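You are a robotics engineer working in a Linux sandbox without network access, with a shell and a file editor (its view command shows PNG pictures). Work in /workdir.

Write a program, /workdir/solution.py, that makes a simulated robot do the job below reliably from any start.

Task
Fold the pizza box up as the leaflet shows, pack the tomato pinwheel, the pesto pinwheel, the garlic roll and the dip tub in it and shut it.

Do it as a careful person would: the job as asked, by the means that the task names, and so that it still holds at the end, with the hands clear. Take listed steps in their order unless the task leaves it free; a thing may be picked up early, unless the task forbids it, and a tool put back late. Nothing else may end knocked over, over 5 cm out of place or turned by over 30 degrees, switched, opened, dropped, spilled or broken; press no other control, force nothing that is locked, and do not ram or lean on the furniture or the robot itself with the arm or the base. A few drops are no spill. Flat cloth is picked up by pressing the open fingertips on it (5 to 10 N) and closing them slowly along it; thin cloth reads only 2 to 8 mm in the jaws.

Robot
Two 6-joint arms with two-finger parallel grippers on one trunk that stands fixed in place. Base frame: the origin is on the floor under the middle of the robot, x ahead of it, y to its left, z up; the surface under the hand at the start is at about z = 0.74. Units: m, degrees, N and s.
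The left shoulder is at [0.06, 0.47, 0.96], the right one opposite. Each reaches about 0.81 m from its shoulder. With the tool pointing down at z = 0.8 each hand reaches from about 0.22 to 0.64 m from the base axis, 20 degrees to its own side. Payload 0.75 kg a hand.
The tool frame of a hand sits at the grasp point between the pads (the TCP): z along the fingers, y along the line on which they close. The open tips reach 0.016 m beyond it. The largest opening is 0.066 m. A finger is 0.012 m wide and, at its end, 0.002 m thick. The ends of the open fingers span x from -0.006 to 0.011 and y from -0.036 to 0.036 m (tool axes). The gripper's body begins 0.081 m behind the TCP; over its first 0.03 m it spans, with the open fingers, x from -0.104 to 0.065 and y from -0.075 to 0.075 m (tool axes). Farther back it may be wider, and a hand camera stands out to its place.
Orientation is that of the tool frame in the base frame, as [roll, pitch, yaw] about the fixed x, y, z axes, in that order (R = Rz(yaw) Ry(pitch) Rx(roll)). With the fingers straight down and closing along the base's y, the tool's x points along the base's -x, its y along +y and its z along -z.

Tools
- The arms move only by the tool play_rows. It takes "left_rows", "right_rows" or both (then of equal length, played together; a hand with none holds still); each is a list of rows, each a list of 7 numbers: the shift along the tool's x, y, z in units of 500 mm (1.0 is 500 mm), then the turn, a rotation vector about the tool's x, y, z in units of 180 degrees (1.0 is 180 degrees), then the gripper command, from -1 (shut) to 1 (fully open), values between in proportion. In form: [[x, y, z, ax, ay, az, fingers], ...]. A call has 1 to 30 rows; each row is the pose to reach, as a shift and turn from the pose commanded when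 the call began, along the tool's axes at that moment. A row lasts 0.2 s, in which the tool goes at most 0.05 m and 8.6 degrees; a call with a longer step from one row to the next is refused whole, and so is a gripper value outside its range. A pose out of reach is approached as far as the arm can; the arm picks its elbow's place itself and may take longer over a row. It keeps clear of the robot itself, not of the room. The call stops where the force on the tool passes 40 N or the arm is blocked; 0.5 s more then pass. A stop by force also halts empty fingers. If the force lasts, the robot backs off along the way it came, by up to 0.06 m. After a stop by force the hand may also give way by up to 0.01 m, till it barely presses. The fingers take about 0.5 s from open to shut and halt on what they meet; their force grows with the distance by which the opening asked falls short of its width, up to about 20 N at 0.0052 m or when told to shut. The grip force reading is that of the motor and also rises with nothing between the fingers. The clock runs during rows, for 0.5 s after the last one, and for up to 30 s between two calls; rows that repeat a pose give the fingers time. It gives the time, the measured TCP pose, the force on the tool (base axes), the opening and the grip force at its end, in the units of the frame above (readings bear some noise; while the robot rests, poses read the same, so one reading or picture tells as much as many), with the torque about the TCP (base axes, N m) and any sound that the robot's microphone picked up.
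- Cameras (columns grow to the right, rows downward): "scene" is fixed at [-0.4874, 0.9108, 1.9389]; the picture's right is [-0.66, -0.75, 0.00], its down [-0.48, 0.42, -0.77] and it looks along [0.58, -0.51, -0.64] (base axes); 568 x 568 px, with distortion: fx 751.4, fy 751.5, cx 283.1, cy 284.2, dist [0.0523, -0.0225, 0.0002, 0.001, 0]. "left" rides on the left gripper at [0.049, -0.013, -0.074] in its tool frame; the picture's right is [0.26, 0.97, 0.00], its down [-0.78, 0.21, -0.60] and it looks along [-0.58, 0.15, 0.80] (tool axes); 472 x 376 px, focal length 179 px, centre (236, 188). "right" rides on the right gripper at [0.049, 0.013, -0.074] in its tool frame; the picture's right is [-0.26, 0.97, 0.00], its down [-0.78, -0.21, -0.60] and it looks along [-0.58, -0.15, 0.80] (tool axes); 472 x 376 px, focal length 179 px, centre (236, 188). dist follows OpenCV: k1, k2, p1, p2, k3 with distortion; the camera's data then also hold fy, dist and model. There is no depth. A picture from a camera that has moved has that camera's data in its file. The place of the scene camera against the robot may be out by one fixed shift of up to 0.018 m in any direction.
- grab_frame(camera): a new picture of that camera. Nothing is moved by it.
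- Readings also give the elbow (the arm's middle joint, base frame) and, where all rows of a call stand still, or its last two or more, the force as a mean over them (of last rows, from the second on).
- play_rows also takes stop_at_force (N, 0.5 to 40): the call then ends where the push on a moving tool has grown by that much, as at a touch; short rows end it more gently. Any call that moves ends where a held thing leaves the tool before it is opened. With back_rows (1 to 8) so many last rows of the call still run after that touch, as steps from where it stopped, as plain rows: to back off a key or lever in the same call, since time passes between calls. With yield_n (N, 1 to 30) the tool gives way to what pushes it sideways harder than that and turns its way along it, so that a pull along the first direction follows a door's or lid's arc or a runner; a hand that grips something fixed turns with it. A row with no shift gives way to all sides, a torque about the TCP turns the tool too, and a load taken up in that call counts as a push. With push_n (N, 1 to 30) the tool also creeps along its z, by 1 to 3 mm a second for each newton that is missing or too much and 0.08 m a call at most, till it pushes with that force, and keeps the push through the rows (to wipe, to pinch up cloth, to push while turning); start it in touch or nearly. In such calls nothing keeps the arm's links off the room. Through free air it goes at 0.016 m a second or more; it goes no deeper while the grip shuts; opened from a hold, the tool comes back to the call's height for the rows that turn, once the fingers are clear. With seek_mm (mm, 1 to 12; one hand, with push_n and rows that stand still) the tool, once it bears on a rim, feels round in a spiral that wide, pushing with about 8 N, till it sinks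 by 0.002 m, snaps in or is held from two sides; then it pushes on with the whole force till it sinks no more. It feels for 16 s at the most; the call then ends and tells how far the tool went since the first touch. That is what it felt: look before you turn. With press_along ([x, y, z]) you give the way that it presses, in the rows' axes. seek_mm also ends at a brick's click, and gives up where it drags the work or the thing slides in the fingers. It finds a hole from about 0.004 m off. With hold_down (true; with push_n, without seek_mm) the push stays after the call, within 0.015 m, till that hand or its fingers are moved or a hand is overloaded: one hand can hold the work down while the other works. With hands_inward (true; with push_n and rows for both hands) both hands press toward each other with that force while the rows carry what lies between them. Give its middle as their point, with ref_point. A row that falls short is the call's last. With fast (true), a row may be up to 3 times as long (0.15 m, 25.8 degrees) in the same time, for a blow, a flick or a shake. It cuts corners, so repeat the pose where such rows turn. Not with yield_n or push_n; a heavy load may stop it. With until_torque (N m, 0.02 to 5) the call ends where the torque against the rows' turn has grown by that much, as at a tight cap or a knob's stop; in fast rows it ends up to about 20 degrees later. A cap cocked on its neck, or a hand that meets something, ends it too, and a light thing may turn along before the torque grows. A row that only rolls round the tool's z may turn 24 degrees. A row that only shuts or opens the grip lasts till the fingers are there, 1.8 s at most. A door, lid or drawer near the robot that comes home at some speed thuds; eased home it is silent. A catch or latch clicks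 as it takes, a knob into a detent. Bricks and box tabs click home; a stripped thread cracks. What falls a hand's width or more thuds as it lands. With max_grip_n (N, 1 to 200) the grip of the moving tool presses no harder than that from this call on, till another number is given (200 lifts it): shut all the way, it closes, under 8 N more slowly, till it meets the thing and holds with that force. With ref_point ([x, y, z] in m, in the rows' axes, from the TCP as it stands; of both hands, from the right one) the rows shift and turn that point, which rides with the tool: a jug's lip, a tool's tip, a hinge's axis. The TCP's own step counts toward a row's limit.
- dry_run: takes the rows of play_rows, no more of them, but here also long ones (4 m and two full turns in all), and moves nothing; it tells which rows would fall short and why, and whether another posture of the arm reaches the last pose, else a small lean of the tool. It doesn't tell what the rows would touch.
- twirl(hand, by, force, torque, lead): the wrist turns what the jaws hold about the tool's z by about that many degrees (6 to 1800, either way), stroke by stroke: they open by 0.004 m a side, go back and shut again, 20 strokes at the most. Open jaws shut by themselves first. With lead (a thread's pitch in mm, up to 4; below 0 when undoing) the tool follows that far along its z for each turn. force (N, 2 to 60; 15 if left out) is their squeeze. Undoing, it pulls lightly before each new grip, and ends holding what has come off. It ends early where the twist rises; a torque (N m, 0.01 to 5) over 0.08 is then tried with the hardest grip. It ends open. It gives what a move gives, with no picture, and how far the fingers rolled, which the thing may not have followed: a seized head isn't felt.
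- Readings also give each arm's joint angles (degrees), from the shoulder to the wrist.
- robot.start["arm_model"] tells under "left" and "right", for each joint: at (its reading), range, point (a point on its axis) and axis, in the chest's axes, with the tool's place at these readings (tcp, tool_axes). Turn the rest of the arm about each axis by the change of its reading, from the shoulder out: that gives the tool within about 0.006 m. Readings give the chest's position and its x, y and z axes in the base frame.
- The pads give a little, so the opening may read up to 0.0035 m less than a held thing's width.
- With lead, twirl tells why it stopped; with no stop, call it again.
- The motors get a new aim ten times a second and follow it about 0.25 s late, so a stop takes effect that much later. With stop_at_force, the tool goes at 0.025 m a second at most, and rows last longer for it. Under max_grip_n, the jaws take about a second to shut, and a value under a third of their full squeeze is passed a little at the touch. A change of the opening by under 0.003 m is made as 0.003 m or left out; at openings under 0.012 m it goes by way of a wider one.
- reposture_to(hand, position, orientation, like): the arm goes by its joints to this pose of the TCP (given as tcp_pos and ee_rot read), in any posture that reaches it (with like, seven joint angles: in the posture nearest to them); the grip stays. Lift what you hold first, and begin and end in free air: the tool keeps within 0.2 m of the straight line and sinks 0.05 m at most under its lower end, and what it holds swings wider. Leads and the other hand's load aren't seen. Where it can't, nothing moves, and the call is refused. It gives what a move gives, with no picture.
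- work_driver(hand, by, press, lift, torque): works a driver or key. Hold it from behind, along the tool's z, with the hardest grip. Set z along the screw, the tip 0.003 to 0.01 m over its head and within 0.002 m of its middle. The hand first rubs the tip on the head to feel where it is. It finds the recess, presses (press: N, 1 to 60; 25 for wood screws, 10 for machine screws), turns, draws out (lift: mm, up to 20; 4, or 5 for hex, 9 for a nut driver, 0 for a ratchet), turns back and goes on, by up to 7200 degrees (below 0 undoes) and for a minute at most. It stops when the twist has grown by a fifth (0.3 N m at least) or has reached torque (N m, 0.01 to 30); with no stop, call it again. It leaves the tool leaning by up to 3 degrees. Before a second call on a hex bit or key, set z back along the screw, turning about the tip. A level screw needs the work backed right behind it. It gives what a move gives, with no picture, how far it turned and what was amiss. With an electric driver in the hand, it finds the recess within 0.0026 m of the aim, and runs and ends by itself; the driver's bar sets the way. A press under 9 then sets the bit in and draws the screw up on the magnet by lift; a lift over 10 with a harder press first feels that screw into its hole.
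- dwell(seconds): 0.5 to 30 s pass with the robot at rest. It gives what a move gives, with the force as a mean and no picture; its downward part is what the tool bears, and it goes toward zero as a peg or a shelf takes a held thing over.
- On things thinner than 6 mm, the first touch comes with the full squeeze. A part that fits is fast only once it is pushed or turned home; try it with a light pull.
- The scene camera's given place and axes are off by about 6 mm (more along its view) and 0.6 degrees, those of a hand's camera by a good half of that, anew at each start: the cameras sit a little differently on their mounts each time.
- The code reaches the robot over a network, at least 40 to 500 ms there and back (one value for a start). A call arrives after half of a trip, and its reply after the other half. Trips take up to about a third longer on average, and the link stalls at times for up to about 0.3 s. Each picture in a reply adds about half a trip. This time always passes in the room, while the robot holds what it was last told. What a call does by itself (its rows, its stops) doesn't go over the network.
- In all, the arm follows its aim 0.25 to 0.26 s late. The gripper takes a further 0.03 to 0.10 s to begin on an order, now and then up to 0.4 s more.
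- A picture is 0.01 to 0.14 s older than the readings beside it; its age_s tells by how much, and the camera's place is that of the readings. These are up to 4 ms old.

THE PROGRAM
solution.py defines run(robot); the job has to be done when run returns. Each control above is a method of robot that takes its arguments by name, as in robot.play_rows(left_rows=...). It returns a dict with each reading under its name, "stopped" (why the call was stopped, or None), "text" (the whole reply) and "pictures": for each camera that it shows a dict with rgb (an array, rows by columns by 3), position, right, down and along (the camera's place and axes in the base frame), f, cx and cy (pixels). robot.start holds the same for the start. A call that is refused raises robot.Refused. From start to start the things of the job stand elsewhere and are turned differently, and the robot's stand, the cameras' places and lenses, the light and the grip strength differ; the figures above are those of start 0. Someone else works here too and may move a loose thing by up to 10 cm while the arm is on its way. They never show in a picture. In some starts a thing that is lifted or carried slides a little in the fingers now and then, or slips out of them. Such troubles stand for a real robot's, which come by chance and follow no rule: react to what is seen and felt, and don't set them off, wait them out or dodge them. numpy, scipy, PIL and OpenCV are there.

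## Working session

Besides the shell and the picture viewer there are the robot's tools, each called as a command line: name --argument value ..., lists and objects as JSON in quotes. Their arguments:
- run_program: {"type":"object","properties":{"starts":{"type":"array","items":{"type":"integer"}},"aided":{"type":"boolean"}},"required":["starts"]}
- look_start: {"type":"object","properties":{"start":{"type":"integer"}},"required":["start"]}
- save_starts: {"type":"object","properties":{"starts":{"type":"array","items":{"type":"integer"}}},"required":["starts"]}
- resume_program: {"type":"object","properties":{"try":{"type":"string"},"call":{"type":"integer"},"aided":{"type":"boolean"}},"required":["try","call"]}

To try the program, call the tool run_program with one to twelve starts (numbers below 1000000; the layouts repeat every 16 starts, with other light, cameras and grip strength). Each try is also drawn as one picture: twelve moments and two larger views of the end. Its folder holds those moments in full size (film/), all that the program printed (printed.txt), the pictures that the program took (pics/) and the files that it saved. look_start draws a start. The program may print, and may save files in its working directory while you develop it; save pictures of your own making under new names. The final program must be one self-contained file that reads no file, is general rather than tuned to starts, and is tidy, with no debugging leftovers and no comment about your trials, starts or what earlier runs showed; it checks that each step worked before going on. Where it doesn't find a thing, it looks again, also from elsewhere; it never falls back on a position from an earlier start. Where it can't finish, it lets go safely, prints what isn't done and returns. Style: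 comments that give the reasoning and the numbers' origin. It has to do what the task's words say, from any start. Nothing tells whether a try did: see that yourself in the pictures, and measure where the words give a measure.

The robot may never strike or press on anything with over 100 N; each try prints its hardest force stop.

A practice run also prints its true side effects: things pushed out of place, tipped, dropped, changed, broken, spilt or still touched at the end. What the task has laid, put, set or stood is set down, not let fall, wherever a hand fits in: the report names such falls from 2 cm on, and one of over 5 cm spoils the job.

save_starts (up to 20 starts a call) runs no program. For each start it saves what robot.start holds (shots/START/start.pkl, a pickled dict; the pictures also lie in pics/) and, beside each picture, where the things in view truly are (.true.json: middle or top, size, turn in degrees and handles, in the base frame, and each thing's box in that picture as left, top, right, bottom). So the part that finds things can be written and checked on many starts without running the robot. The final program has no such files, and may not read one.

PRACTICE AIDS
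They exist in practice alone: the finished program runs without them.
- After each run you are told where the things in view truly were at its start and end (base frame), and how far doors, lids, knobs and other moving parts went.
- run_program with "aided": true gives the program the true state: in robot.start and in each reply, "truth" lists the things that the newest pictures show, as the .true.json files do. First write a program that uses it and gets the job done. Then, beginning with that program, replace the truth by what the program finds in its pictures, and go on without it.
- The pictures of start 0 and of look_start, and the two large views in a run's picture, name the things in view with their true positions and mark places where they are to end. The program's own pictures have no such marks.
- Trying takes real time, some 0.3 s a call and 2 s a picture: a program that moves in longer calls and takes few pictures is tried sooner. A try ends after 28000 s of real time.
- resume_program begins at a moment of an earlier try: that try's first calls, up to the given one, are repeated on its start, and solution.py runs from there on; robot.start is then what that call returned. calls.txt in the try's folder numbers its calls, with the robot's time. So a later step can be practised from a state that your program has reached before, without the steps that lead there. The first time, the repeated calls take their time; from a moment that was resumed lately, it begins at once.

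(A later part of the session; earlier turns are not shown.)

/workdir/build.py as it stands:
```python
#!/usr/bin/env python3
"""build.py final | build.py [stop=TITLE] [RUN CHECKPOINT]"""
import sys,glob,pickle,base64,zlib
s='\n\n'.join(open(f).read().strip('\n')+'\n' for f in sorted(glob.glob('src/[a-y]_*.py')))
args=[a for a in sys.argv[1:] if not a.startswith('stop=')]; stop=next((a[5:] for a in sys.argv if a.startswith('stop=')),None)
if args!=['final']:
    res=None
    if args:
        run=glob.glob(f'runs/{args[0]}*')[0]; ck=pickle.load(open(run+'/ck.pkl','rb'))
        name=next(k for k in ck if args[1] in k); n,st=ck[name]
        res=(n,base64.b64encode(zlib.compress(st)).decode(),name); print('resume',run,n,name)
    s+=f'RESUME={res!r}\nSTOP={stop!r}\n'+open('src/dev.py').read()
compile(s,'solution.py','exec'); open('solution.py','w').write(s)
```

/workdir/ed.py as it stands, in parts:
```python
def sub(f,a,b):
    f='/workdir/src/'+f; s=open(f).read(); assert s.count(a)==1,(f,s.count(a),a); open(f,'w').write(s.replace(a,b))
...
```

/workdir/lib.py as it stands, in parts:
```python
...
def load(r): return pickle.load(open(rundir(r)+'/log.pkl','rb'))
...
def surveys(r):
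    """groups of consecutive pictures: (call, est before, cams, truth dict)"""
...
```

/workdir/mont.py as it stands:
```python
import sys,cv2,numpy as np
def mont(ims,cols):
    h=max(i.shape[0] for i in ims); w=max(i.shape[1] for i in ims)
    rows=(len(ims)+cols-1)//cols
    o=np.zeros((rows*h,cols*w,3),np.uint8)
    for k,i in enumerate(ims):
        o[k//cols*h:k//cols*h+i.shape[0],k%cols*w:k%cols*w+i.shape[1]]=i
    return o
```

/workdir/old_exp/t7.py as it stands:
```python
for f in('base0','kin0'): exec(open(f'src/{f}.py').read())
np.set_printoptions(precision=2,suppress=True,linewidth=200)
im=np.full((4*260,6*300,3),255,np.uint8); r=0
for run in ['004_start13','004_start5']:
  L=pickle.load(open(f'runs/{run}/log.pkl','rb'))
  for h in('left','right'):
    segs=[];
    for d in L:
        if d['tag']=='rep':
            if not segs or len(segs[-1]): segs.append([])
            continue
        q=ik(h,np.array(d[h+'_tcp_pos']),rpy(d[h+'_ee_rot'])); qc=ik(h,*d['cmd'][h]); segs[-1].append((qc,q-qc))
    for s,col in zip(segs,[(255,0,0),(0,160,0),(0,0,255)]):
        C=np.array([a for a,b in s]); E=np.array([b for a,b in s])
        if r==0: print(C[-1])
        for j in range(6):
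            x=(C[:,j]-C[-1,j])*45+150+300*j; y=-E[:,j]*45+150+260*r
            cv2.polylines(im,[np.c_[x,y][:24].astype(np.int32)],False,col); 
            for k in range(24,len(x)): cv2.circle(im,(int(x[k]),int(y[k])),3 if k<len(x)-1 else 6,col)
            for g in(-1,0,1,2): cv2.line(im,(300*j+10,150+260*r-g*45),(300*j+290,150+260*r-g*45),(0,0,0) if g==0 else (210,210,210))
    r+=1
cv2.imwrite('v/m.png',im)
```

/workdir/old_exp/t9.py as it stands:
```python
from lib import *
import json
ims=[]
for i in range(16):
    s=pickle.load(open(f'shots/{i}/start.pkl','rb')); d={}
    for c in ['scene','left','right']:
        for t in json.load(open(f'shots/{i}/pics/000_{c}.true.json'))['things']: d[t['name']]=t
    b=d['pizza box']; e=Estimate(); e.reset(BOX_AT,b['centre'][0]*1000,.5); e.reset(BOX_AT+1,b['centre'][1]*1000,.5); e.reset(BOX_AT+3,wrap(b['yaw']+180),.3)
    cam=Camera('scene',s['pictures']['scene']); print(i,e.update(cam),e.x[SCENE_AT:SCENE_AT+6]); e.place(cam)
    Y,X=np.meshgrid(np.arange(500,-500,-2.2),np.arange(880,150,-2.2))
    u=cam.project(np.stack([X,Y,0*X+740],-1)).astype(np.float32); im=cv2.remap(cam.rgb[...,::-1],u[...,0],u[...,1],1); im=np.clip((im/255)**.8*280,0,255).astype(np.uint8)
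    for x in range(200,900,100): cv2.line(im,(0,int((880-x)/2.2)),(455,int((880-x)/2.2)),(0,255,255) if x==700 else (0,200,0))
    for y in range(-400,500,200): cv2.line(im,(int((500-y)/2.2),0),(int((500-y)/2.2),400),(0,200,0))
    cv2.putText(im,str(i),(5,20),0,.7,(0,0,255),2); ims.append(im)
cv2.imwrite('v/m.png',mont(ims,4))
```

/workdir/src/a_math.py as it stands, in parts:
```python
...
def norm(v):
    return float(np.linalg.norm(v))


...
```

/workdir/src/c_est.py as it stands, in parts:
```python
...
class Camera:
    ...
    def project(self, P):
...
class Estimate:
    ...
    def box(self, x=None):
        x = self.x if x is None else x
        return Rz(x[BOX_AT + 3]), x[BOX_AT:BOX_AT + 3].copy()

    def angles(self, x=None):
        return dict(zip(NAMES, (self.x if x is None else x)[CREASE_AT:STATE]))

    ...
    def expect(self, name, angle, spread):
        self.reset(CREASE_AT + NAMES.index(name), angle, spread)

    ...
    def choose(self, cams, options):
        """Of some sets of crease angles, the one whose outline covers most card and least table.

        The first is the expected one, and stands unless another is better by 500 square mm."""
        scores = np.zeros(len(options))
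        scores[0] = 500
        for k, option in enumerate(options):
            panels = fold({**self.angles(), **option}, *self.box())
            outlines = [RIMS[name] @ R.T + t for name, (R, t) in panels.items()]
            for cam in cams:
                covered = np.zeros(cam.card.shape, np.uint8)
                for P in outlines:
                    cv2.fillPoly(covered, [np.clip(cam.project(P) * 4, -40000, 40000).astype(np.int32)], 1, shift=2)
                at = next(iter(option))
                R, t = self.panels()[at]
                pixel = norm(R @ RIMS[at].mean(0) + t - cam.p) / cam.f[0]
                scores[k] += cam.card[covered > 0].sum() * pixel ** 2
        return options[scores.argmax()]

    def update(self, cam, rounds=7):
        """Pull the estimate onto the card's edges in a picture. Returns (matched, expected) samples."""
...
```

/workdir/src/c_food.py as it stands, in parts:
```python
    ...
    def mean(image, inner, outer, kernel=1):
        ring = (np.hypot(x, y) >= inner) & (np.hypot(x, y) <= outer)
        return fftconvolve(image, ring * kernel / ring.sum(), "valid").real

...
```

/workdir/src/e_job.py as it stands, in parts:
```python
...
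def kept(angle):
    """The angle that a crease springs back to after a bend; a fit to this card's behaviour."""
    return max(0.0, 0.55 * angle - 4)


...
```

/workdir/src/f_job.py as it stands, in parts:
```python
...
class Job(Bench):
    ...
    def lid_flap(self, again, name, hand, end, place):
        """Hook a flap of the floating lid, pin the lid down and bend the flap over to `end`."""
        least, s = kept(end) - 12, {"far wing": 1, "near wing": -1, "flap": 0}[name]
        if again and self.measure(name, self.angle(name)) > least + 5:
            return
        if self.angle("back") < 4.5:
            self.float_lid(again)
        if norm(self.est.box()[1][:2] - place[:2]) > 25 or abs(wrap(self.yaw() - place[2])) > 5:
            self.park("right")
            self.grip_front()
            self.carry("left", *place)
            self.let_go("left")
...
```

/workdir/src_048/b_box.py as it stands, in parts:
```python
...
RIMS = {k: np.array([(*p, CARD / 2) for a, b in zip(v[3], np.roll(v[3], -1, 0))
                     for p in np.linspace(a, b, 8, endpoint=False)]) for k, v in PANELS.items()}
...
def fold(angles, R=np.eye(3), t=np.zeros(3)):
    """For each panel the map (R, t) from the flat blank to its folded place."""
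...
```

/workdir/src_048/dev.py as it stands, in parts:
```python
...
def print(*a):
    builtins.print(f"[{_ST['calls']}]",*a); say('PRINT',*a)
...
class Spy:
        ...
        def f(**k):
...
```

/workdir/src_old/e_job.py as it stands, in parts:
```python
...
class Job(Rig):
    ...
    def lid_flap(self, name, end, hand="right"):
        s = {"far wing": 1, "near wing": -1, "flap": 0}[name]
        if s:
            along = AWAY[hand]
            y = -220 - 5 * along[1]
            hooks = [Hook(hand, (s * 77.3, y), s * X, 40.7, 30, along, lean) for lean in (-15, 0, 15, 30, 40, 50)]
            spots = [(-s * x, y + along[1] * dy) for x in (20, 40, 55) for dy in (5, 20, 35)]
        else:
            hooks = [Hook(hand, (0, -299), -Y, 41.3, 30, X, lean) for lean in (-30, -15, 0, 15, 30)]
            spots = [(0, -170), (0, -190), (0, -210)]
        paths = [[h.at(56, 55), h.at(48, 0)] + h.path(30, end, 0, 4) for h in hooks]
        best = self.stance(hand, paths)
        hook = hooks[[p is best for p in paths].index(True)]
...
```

View /workdir/v/pv.png

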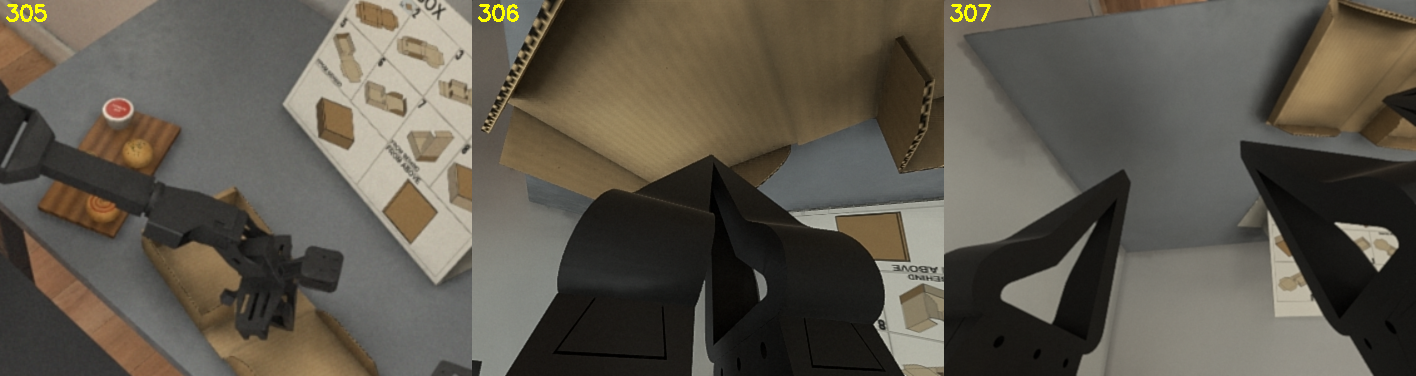

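```bash
cd /workdir && cat lib.py; cat t7.py; cat t9.py | head -40; cat t10.py | head -40
```

```text
import glob,pickle,sys,json
_g=glob
for _f in sorted(_g.glob('/workdir/src/[a-y]_*.py')): exec(compile(open(_f).read(),_f,'exec'))
from mont import mont
np.set_printoptions(precision=1, suppress=True, linewidth=220)
def rundir(r): return sorted(_g.glob(f'/workdir/runs/{r}*'))[0]
def load(r): return pickle.load(open(rundir(r)+'/log.pkl','rb'))
def camof(e):
    (name,p),=e['pictures'].items(); p=dict(p); p['rgb']=cv2.imdecode(e['jpg'],1)
    est=Estimate(); est.x=e['x'].copy(); est.C=e['C'].copy()
    return est,est.place(Camera(name,p,e['arm'][name][3] if name in HANDS else None))
SHORT={'right side':'near','left side':'far','right front ear':'near front ear','left front ear':'far front ear','right back ear':'near back ear','left back ear':'far back ear','front wall':'front','wall top':'top','inner wall':'inner','back wall':'back','lid':'lid','lid flap':'flap','right lid wing':'near wing','left lid wing':'far wing'}
def surveys(r):
    """groups of consecutive pictures: (call, est before, cams, truth dict)"""
    L=load(r); T={}; out=[]; grp=[]
    for e in L+[{}]:
        if 'jpg' not in e and grp:
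            est=camof(grp[0])[0]; cams=[]
            for g in grp:
                c=est.place(camof(g)[1]); cams.append(c)
                for h in HANDS:
                    if h!=c.name: c.hide(balls(h,g['arm'][h][3],g[h+'_grip_width']*1000 if h+'_grip_width' in g else 66))
            out.append((grp[0]['call'],est,cams,dict(T))); grp=[]
        for t in e.get('truth',[]) or []:
            n=t['name'].replace('pizza box ',''); T[SHORT.get(n,n)]=t
        if 'jpg' in e: grp.append(e)
    return out
def perr(e,T):
    b=T['pizza box']; return e.x[BOX_AT:BOX_AT+4][[0,1,3]]-np.r_[np.array(b['centre'][:2])*1000,wrap(b['yaw']+180)]
"replay find_blank from the logged pictures"
from lib import *
L=load(sys.argv[1]); a,b=int(sys.argv[2]),int(sys.argv[3])
T={}
for e in L:
    for t in e.get('truth',[]) or []: T[t['name']]=t
    if 'jpg' in e and a<=e['call']<=b:
        est,cam=camof(e); before=perr(est,T)
        m=est.update(cam) if cam.name!='scene' else None
        print(e['call'],cam.name,before,perr(est,T),m,est.x[ARM_AT.get(cam.name,28):][:14])
import pickle,glob,sys,numpy as np,re
np.set_printoptions(precision=2,suppress=True,linewidth=200)
A=[];S=[]
for a in sys.argv[1:]:
  for d in sorted(glob.glob(f'runs/{a}*')):
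    ck=pickle.load(open(d+'/ck.pkl','rb'))
    k=[k for k in ck if 'raising' in k]
    if not k: continue
    e=pickle.loads(ck[k[0]][1])['est']; x=e['x']; A+=[x[:14],x[14:28]]; S.append(x[28:34])
A=np.array(A); print(len(A)); print('mean',A.mean(0)); print('rms ',np.sqrt((A**2).mean(0))); print('max ',abs(A).max(0)); print('post',np.sqrt(np.diag(e['C']))[:14]); print('scene',np.sqrt((np.array(S)**2).mean(0)))
from off import *
for lean in (0,6,12,18,24,30,36):
  for n in FOOD:
    j=Dry(425,55,-12,front=90,top=90,inner=90,near=90,far=90,back=8,flap=67,near_wing=97,far_wing=97,near_back_ear=93,far_back_ear=93,near_front_ear=90,far_front_ear=90)
    Q=j.est.box()[0]@tool(FOOD[n][3],lean); p=j.slot(n)+UP*(5+tip_drop(Q))
    a=j.arm['left']
    if not(a.reaches(p,Q) and a.reaches(p+70*UP,Q)): print(lean,n,'out'); continue
    q=a.joints_for(p,Q); j.shape={k:v for k,v in j.est.panels().items() if k!='base'}
    b=balls('left',q,FOOD[n][1]+9)
    ears={k:v for k,v in j.shape.items() if 'back ear' in k}
    d=j.distances(b[:10])['box'],j.distances(b[10:])['box']; j.shape=ears
    print(lean,n,np.round(q),np.round(a.joints_for(p+70*UP,Q)[2]),np.round(d),'ears',round(j.distances(b)['box']))
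```

```bash
cd /workdir && cat > t11.py <<'E'
"t11.py RUN call name expected: scores of choose per camera + overlay"
from lib import *
S=[s for s in surveys(sys.argv[1]) if s[0]==int(sys.argv[2])][0]
call,est,cams,T=S; name=sys.argv[3]
print({k:round(v) for k,v in est.angles().items()}, T[name]['now'])
ims=[]
for cam in cams:
    sc=[]
    for a in range(0,101,10):
        panels=fold({**est.angles(),name:a},*est.box())
        covered=np.zeros(cam.card.shape,np.uint8)
        for n,(R,t) in panels.items():
            cv2.fillPoly(covered,[np.clip(cam.project(RIMS[n]@R.T+t)*4,-40000,40000).astype(np.int32)],1,shift=2)
        R,t=est.panels()[name]; pixel=norm(R@RIMS[name].mean(0)+t-cam.p)/cam.f[0]
        sc.append(cam.card[covered>0].sum()*pixel**2)
    print(cam.name,np.round(np.array(sc)-max(sc)))
    im=np.repeat(((cam.card+1)*100)[...,None],3,2).astype(np.uint8).copy()
    for ang,col in ((T[name]['now'],(0,255,0)),(43,(0,0,255))):
        panels=fold({**est.angles(),name:ang},*est.box())
        for n,(R,t) in panels.items():
            if ang==43 and n!=name: continue
            cv2.polylines(im,[np.clip(cam.project(RIMS[n]@R.T+t),-9999,9999).astype(np.int32)],True,col,1)
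    if im.shape[0]>500: im=cv2.resize(im[160:460,150:527],(472,376))
    ims.append(im)
cv2.imwrite('v/pv.png',mont(ims,3))
print(est.choose(cams,[{name:a} for a in (float(sys.argv[4]),*range(0,101,10))]))
est.expect(name,float(sys.argv[4]),6)
for cam in cams: print(cam.name,est.update(cam),round(est.angles()[name],1))
E
OMP_NUM_THREADS=1 python3 t11.py 062_start49 305 flap 64.75
```

```text
{'base': 0, 'front': 88, 'top': 89, 'inner': 90, 'back': 8, 'lid': 0, 'flap': 65, 'far': 89, 'far front ear': 89, 'far back ear': 92, 'far wing': 94, 'near': 89, 'near front ear': 90, 'near back ear': 90, 'near wing': 93} 65.1
scene [-2477. -2027. -1443.  -706.  -154.   -65.     0.  -179.  -179.  -174.  -174.]
left [-3234. -2168. -1307.  -560.    -7.  -296.  -501.  -540.  -376.     0.  -639.]
right [-3654. -2384.  -764.  -117.     0.  -363.  -363.  -363.  -363.  -363.  -363.]
{'flap': 40}
scene (218, 260) 64.8
left (45, 69) 64.7
right (37, 46) 64.4
```

View /workdir/v/pv.png

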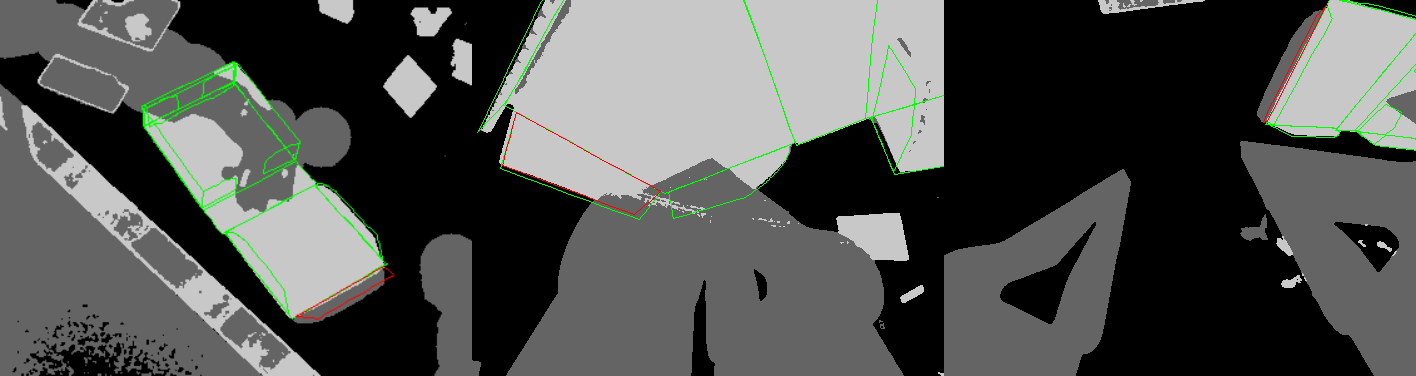

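```bash
cd /workdir && cat > t12.py <<'E'
"test choose variants on logged surveys"
from lib import *
import time
def scores(est,cams,options,rim):
    out=np.zeros(len(options))
    for k,option in enumerate(options):
        panels=fold({**est.angles(),**option},*est.box())
        outlines=[RIMS[n]@R.T+t for n,(R,t) in panels.items()]
        for cam in cams:
            covered=np.zeros(cam.card.shape,np.uint8)
            for P in outlines: cv2.fillPoly(covered,[np.clip(cam.project(P)*4,-40000,40000).astype(np.int32)],1,shift=2)
            at=next(iter(option)); R,t=est.panels()[at]; pixel=norm(R@RIMS[at].mean(0)+t-cam.p)/cam.f[0]
            r=np.ones((2*int(rim/pixel+0.5)+1,)*2)
            out[k]+=(cam.card.clip(0)[cv2.dilate(covered,r)>0].sum()+cam.card.clip(None,0)[cv2.erode(covered,r)>0].sum())*pixel**2
    return out
res={}
for run in sys.argv[1:]:
  for d in sorted(glob.glob(f'runs/{run}*')):
    ck=pickle.load(open(d+'/ck.pkl','rb')); S=surveys(d[5:])
    for title,name in (('the far side','far'),('the near side','near'),('raising the front wall','front'),('the near wing','near wing'),('the far wing','far wing'),('the flap','flap')):
        if title in ck: n=ck[title][0]
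        elif name=='flap' and 'start49' in d: n=307
        else: continue
        call,est,cams,T=[s for s in S if s[0]<=n and len(s[2])==3][-1]
        exp=est.angles()[name]; A=[exp,*range(0,101,10)]
        row=[]
        for rim in (0,2,3.5):
            sc=scores(est,cams,[{name:a} for a in A],rim)
            wrong=max(s for a,s in zip(A,sc) if abs(a-exp)>12)-sc[0]
            row.append((wrong,sc[0]-sc[1],sc[0]-sc[4]))
        res.setdefault(name,[]).append(row)
for name,r in res.items():
    r=np.array(r); print(name,len(r))
    for i,rim in enumerate((0,2,3.5)): print('  rim',rim,'wrong better by (max 3)',np.sort(r[:,i,0])[-3:].round(),' lead over 0deg (min)',r[:,i,1].min().round(),'over 30deg',r[:,i,2].min().round())
E
OMP_NUM_THREADS=1 python3 t12.py 056 059 062
```

```text
far 14
  rim 0 wrong better by (max 3) [4124. 5719. 6329.]  lead over 0deg (min) 7686.0 over 30deg 5307.0
  rim 2 wrong better by (max 3) [3443. 5079. 5834.]  lead over 0deg (min) 6722.0 over 30deg 4476.0
  rim 3.5 wrong better by (max 3) [3060. 4890. 5477.]  lead over 0deg (min) 6124.0 over 30deg 4043.0
near 14
  rim 0 wrong better by (max 3) [ 88. 113. 125.]  lead over 0deg (min) 2906.0 over 30deg 2003.0
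  rim 2 wrong better by (max 3) [-32. -17.  18.]  lead over 0deg (min) 2226.0 over 30deg 1649.0
  rim 3.5 wrong better by (max 3) [-17.  -4.  38.]  lead over 0deg (min) 1879.0 over 30deg 1341.0
front 14
  rim 0 wrong better by (max 3) [21613. 22190. 23279.]  lead over 0deg (min) 0.0 over 30deg -21264.0
  rim 2 wrong better by (max 3) [20004. 20396. 21616.]  lead over 0deg (min) 0.0 over 30deg -20410.0
  rim 3.5 wrong better by (max 3) [19409. 19791. 20362.]  lead over 0deg (min) 0.0 over 30deg -19460.0
near wing 13
  rim 0 wrong better by (max 3) [-251. -243. -143.]  lead over 0deg (min) 1679.0 over 30deg 1944.0
  rim 2 wrong better by (max 3) [-379. -363. -249.]  lead over 0deg (min) 1509.0 over 30deg 1668.0
  rim 3.5 wrong better by (max 3) [-446. -419. -320.]  lead over 0deg (min) 1451.0 over 30deg 1705.0
far wing 13
  rim 0 wrong better by (max 3) [-1244.  -911.  -345.]  lead over 0deg (min) 508.0 over 30deg 512.0
  rim 2 wrong better by (max 3) [-1445. -1081.  -367.]  lead over 0deg (min) 472.0 over 30deg 496.0
  rim 3.5 wrong better by (max 3) [-1495. -1220.  -348.]  lead over 0deg (min) 449.0 over 30deg 463.0
flap 13
  rim 0 wrong better by (max 3) [295. 389. 852.]  lead over 0deg (min) 2423.0 over 30deg -30.0
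  rim 2 wrong better by (max 3) [ 17. 129. 258.]  lead over 0deg (min) 2034.0 over 30deg 168.0
  rim 3.5 wrong better by (max 3) [  0.   0. 156.]  lead over 0deg (min) 1417.0 over 30deg 54.0
```

```bash
cd /workdir && for d in runs/056* runs/059* runs/062*; do grep -B1 '== done the far side' $d/log.txt | cut -c1-120 | tr '\n' ' '; echo; done; OMP_NUM_THREADS=1 python3 t11.py 062_start49 89 far 75.75
```

```text
[100]    survey est [345.2 -32.5   8.6] err [-0.8  1.5  0.6]  0.6s [100] == done the far side t 187.4 far=77 
[101]    survey est [343.9 -32.    8.8] err [ 0.9  0.  -0.2]  0.6s [101] == done the far side t 216.7 far=79 
[89]    survey est [339.8 -29.9  12.2] err [0.8 1.1 0.2]  0.6s [89] == done the far side t 191.7 far=77 
[130]    survey est [343.4 -33.2  10. ] err [ 2.4 -2.2  0. ]  0.6s [130] == done the far side t 272.6 far=78 
[101]    survey est [339.9 -27.4  10.7] err [ 2.9 -6.4 -0.3]  0.8s [101] == done the far side t 216.5 far=78 
[89]    survey est [351.  -31.6   8.3] err [ 7.  -0.6  0.3]  0.9s [89] == done the far side t 162.5 far=76 
[89]    survey est [342.3 -28.5  11.5] err [-1.7 -2.5 -0.5]  0.7s [89] == done the far side t 172.0 far=77 
[101]    survey est [346.1 -32.1  10.2] err [ 5.1 -4.1  0.2]  0.8s [101] == done the far side t 182.9 far=76 
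[89]    survey est [349.  -25.6  10.2] err [ 3.  -0.6  0.2]  0.8s [89] == done the far side t 192.5 far=77 
[78]    survey est [348.3 -30.4  11. ] err [ 3.3 -1.4  0. ]  0.9s [78] == done the far side t 149.4 far=77 
[165]    survey est [337.  -26.6  14.2] err [-1.   1.4  0.2]  0.6s [165] == done the far side t 321.2 far=76 
[136]    survey est [341.6 -26.4  10.9] err [-5.4  0.6  0.9]  0.6s [136] == done the far side t 281.5 far=76 
[92]    survey est [338.1 -31.2  13.4] err [ 1.1 -3.2  0.4]  0.6s [92] == done the far side t 201.2 far=77 
[91]    survey est [347.5 -24.5  10.5] err [-0.5  1.5  0.5]  0.6s [91] == done the far side t 172.3 far=75 
{'base': 0, 'front': 0, 'top': 0, 'inner': 0, 'back': 0, 'lid': 0, 'flap': 0, 'far': 76, 'far front ear': 0, 'far back ear': 0, 'far wing': 0, 'near': 0, 'near front ear': 0, 'near back ear': 0, 'near wing': 0} 75.4
scene [-115. -122. -180. -183. -163. -143. -129. -122.  -48.    0. -448.]
left [-8251. -9113. -9573. -9571. -8968. -7654. -5354. -2243.     0. -1025. -2302.]
right [-2297.  -552.  -134. -1112. -1824. -2084. -1941. -1275.     0.  -676. -3746.]
{'far': 80}
scene (176, 384) 73.6
left (162, 173) 73.6
right (50, 95) 73.7
```

View /workdir/v/pv.png

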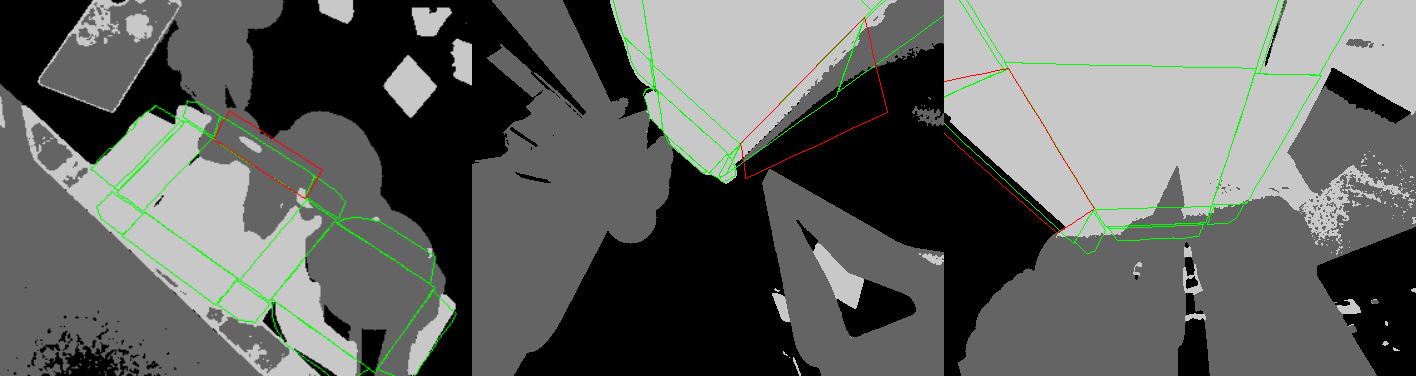

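```bash
cd /workdir && cat ed.py && python3 - <<'E'
from ed import *
sub('src/c_est.py','''        The first is the expected one, and stands unless another is better by 500 square mm."""''','''        A rim as wide as the estimate's error, 2.5 mm, doesn't count against any. The first set is
        the expected one, and stands unless another is better by 500 square mm."""''')
sub('src/c_est.py','''                scores[k] += cam.card[covered > 0].sum() * pixel ** 2
''','''                rim = np.ones((2 * round(2.5 / pixel) + 1,) * 2)
                scores[k] += pixel ** 2 * (np.sum(cam.card[cv2.dilate(covered, rim) > 0] > 0)
                                           - np.sum(cam.card[cv2.erode(covered, rim) > 0] < 0))
''')
sub('src/f_job.py','''        least, s = kept(end) - 12, {"far wing": 1, "near wing": -1, "flap": 0}[name]
''','''        s = {"far wing": 1, "near wing": -1, "flap": 0}[name]
        # The wings have to find their way in by themselves; the flap is pushed in later.
        least = kept(end) - (12 if s else 28)
''')
E
OMP_NUM_THREADS=1 python3 t11.py 062_start49 305 flap 64.75 | tail -4; python3 build.py
```

```text
def sub(f,a,b):
    f='/workdir/src/'+f; s=open(f).read(); assert s.count(a)==1,(f,s.count(a),a); open(f,'w').write(s.replace(a,b))
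def cut(f,a,b,new):
    "replace from the start of a up to (not including) b"
    f='/workdir/src/'+f; s=open(f).read(); assert s.count(a)==1,(f,s.count(a),a); i=s.index(a); j=s.index(b,i+1); open(f,'w').write(s[:i]+new+s[j:])
{'flap': 40}
scene (218, 260) 64.8
left (45, 69) 64.7
right (37, 46) 64.4
Traceback (most recent call last):
  File "<stdin>", line 2, in <module>
  File "/workdir/ed.py", line 2, in sub
    f='/workdir/src/'+f; s=open(f).read(); assert s.count(a)==1,(f,s.count(a),a); open(f,'w').write(s.replace(a,b))
                           ~~~~^^^
FileNotFoundError: [Errno 2] No such file or directory: '/workdir/src/src/c_est.py'
```

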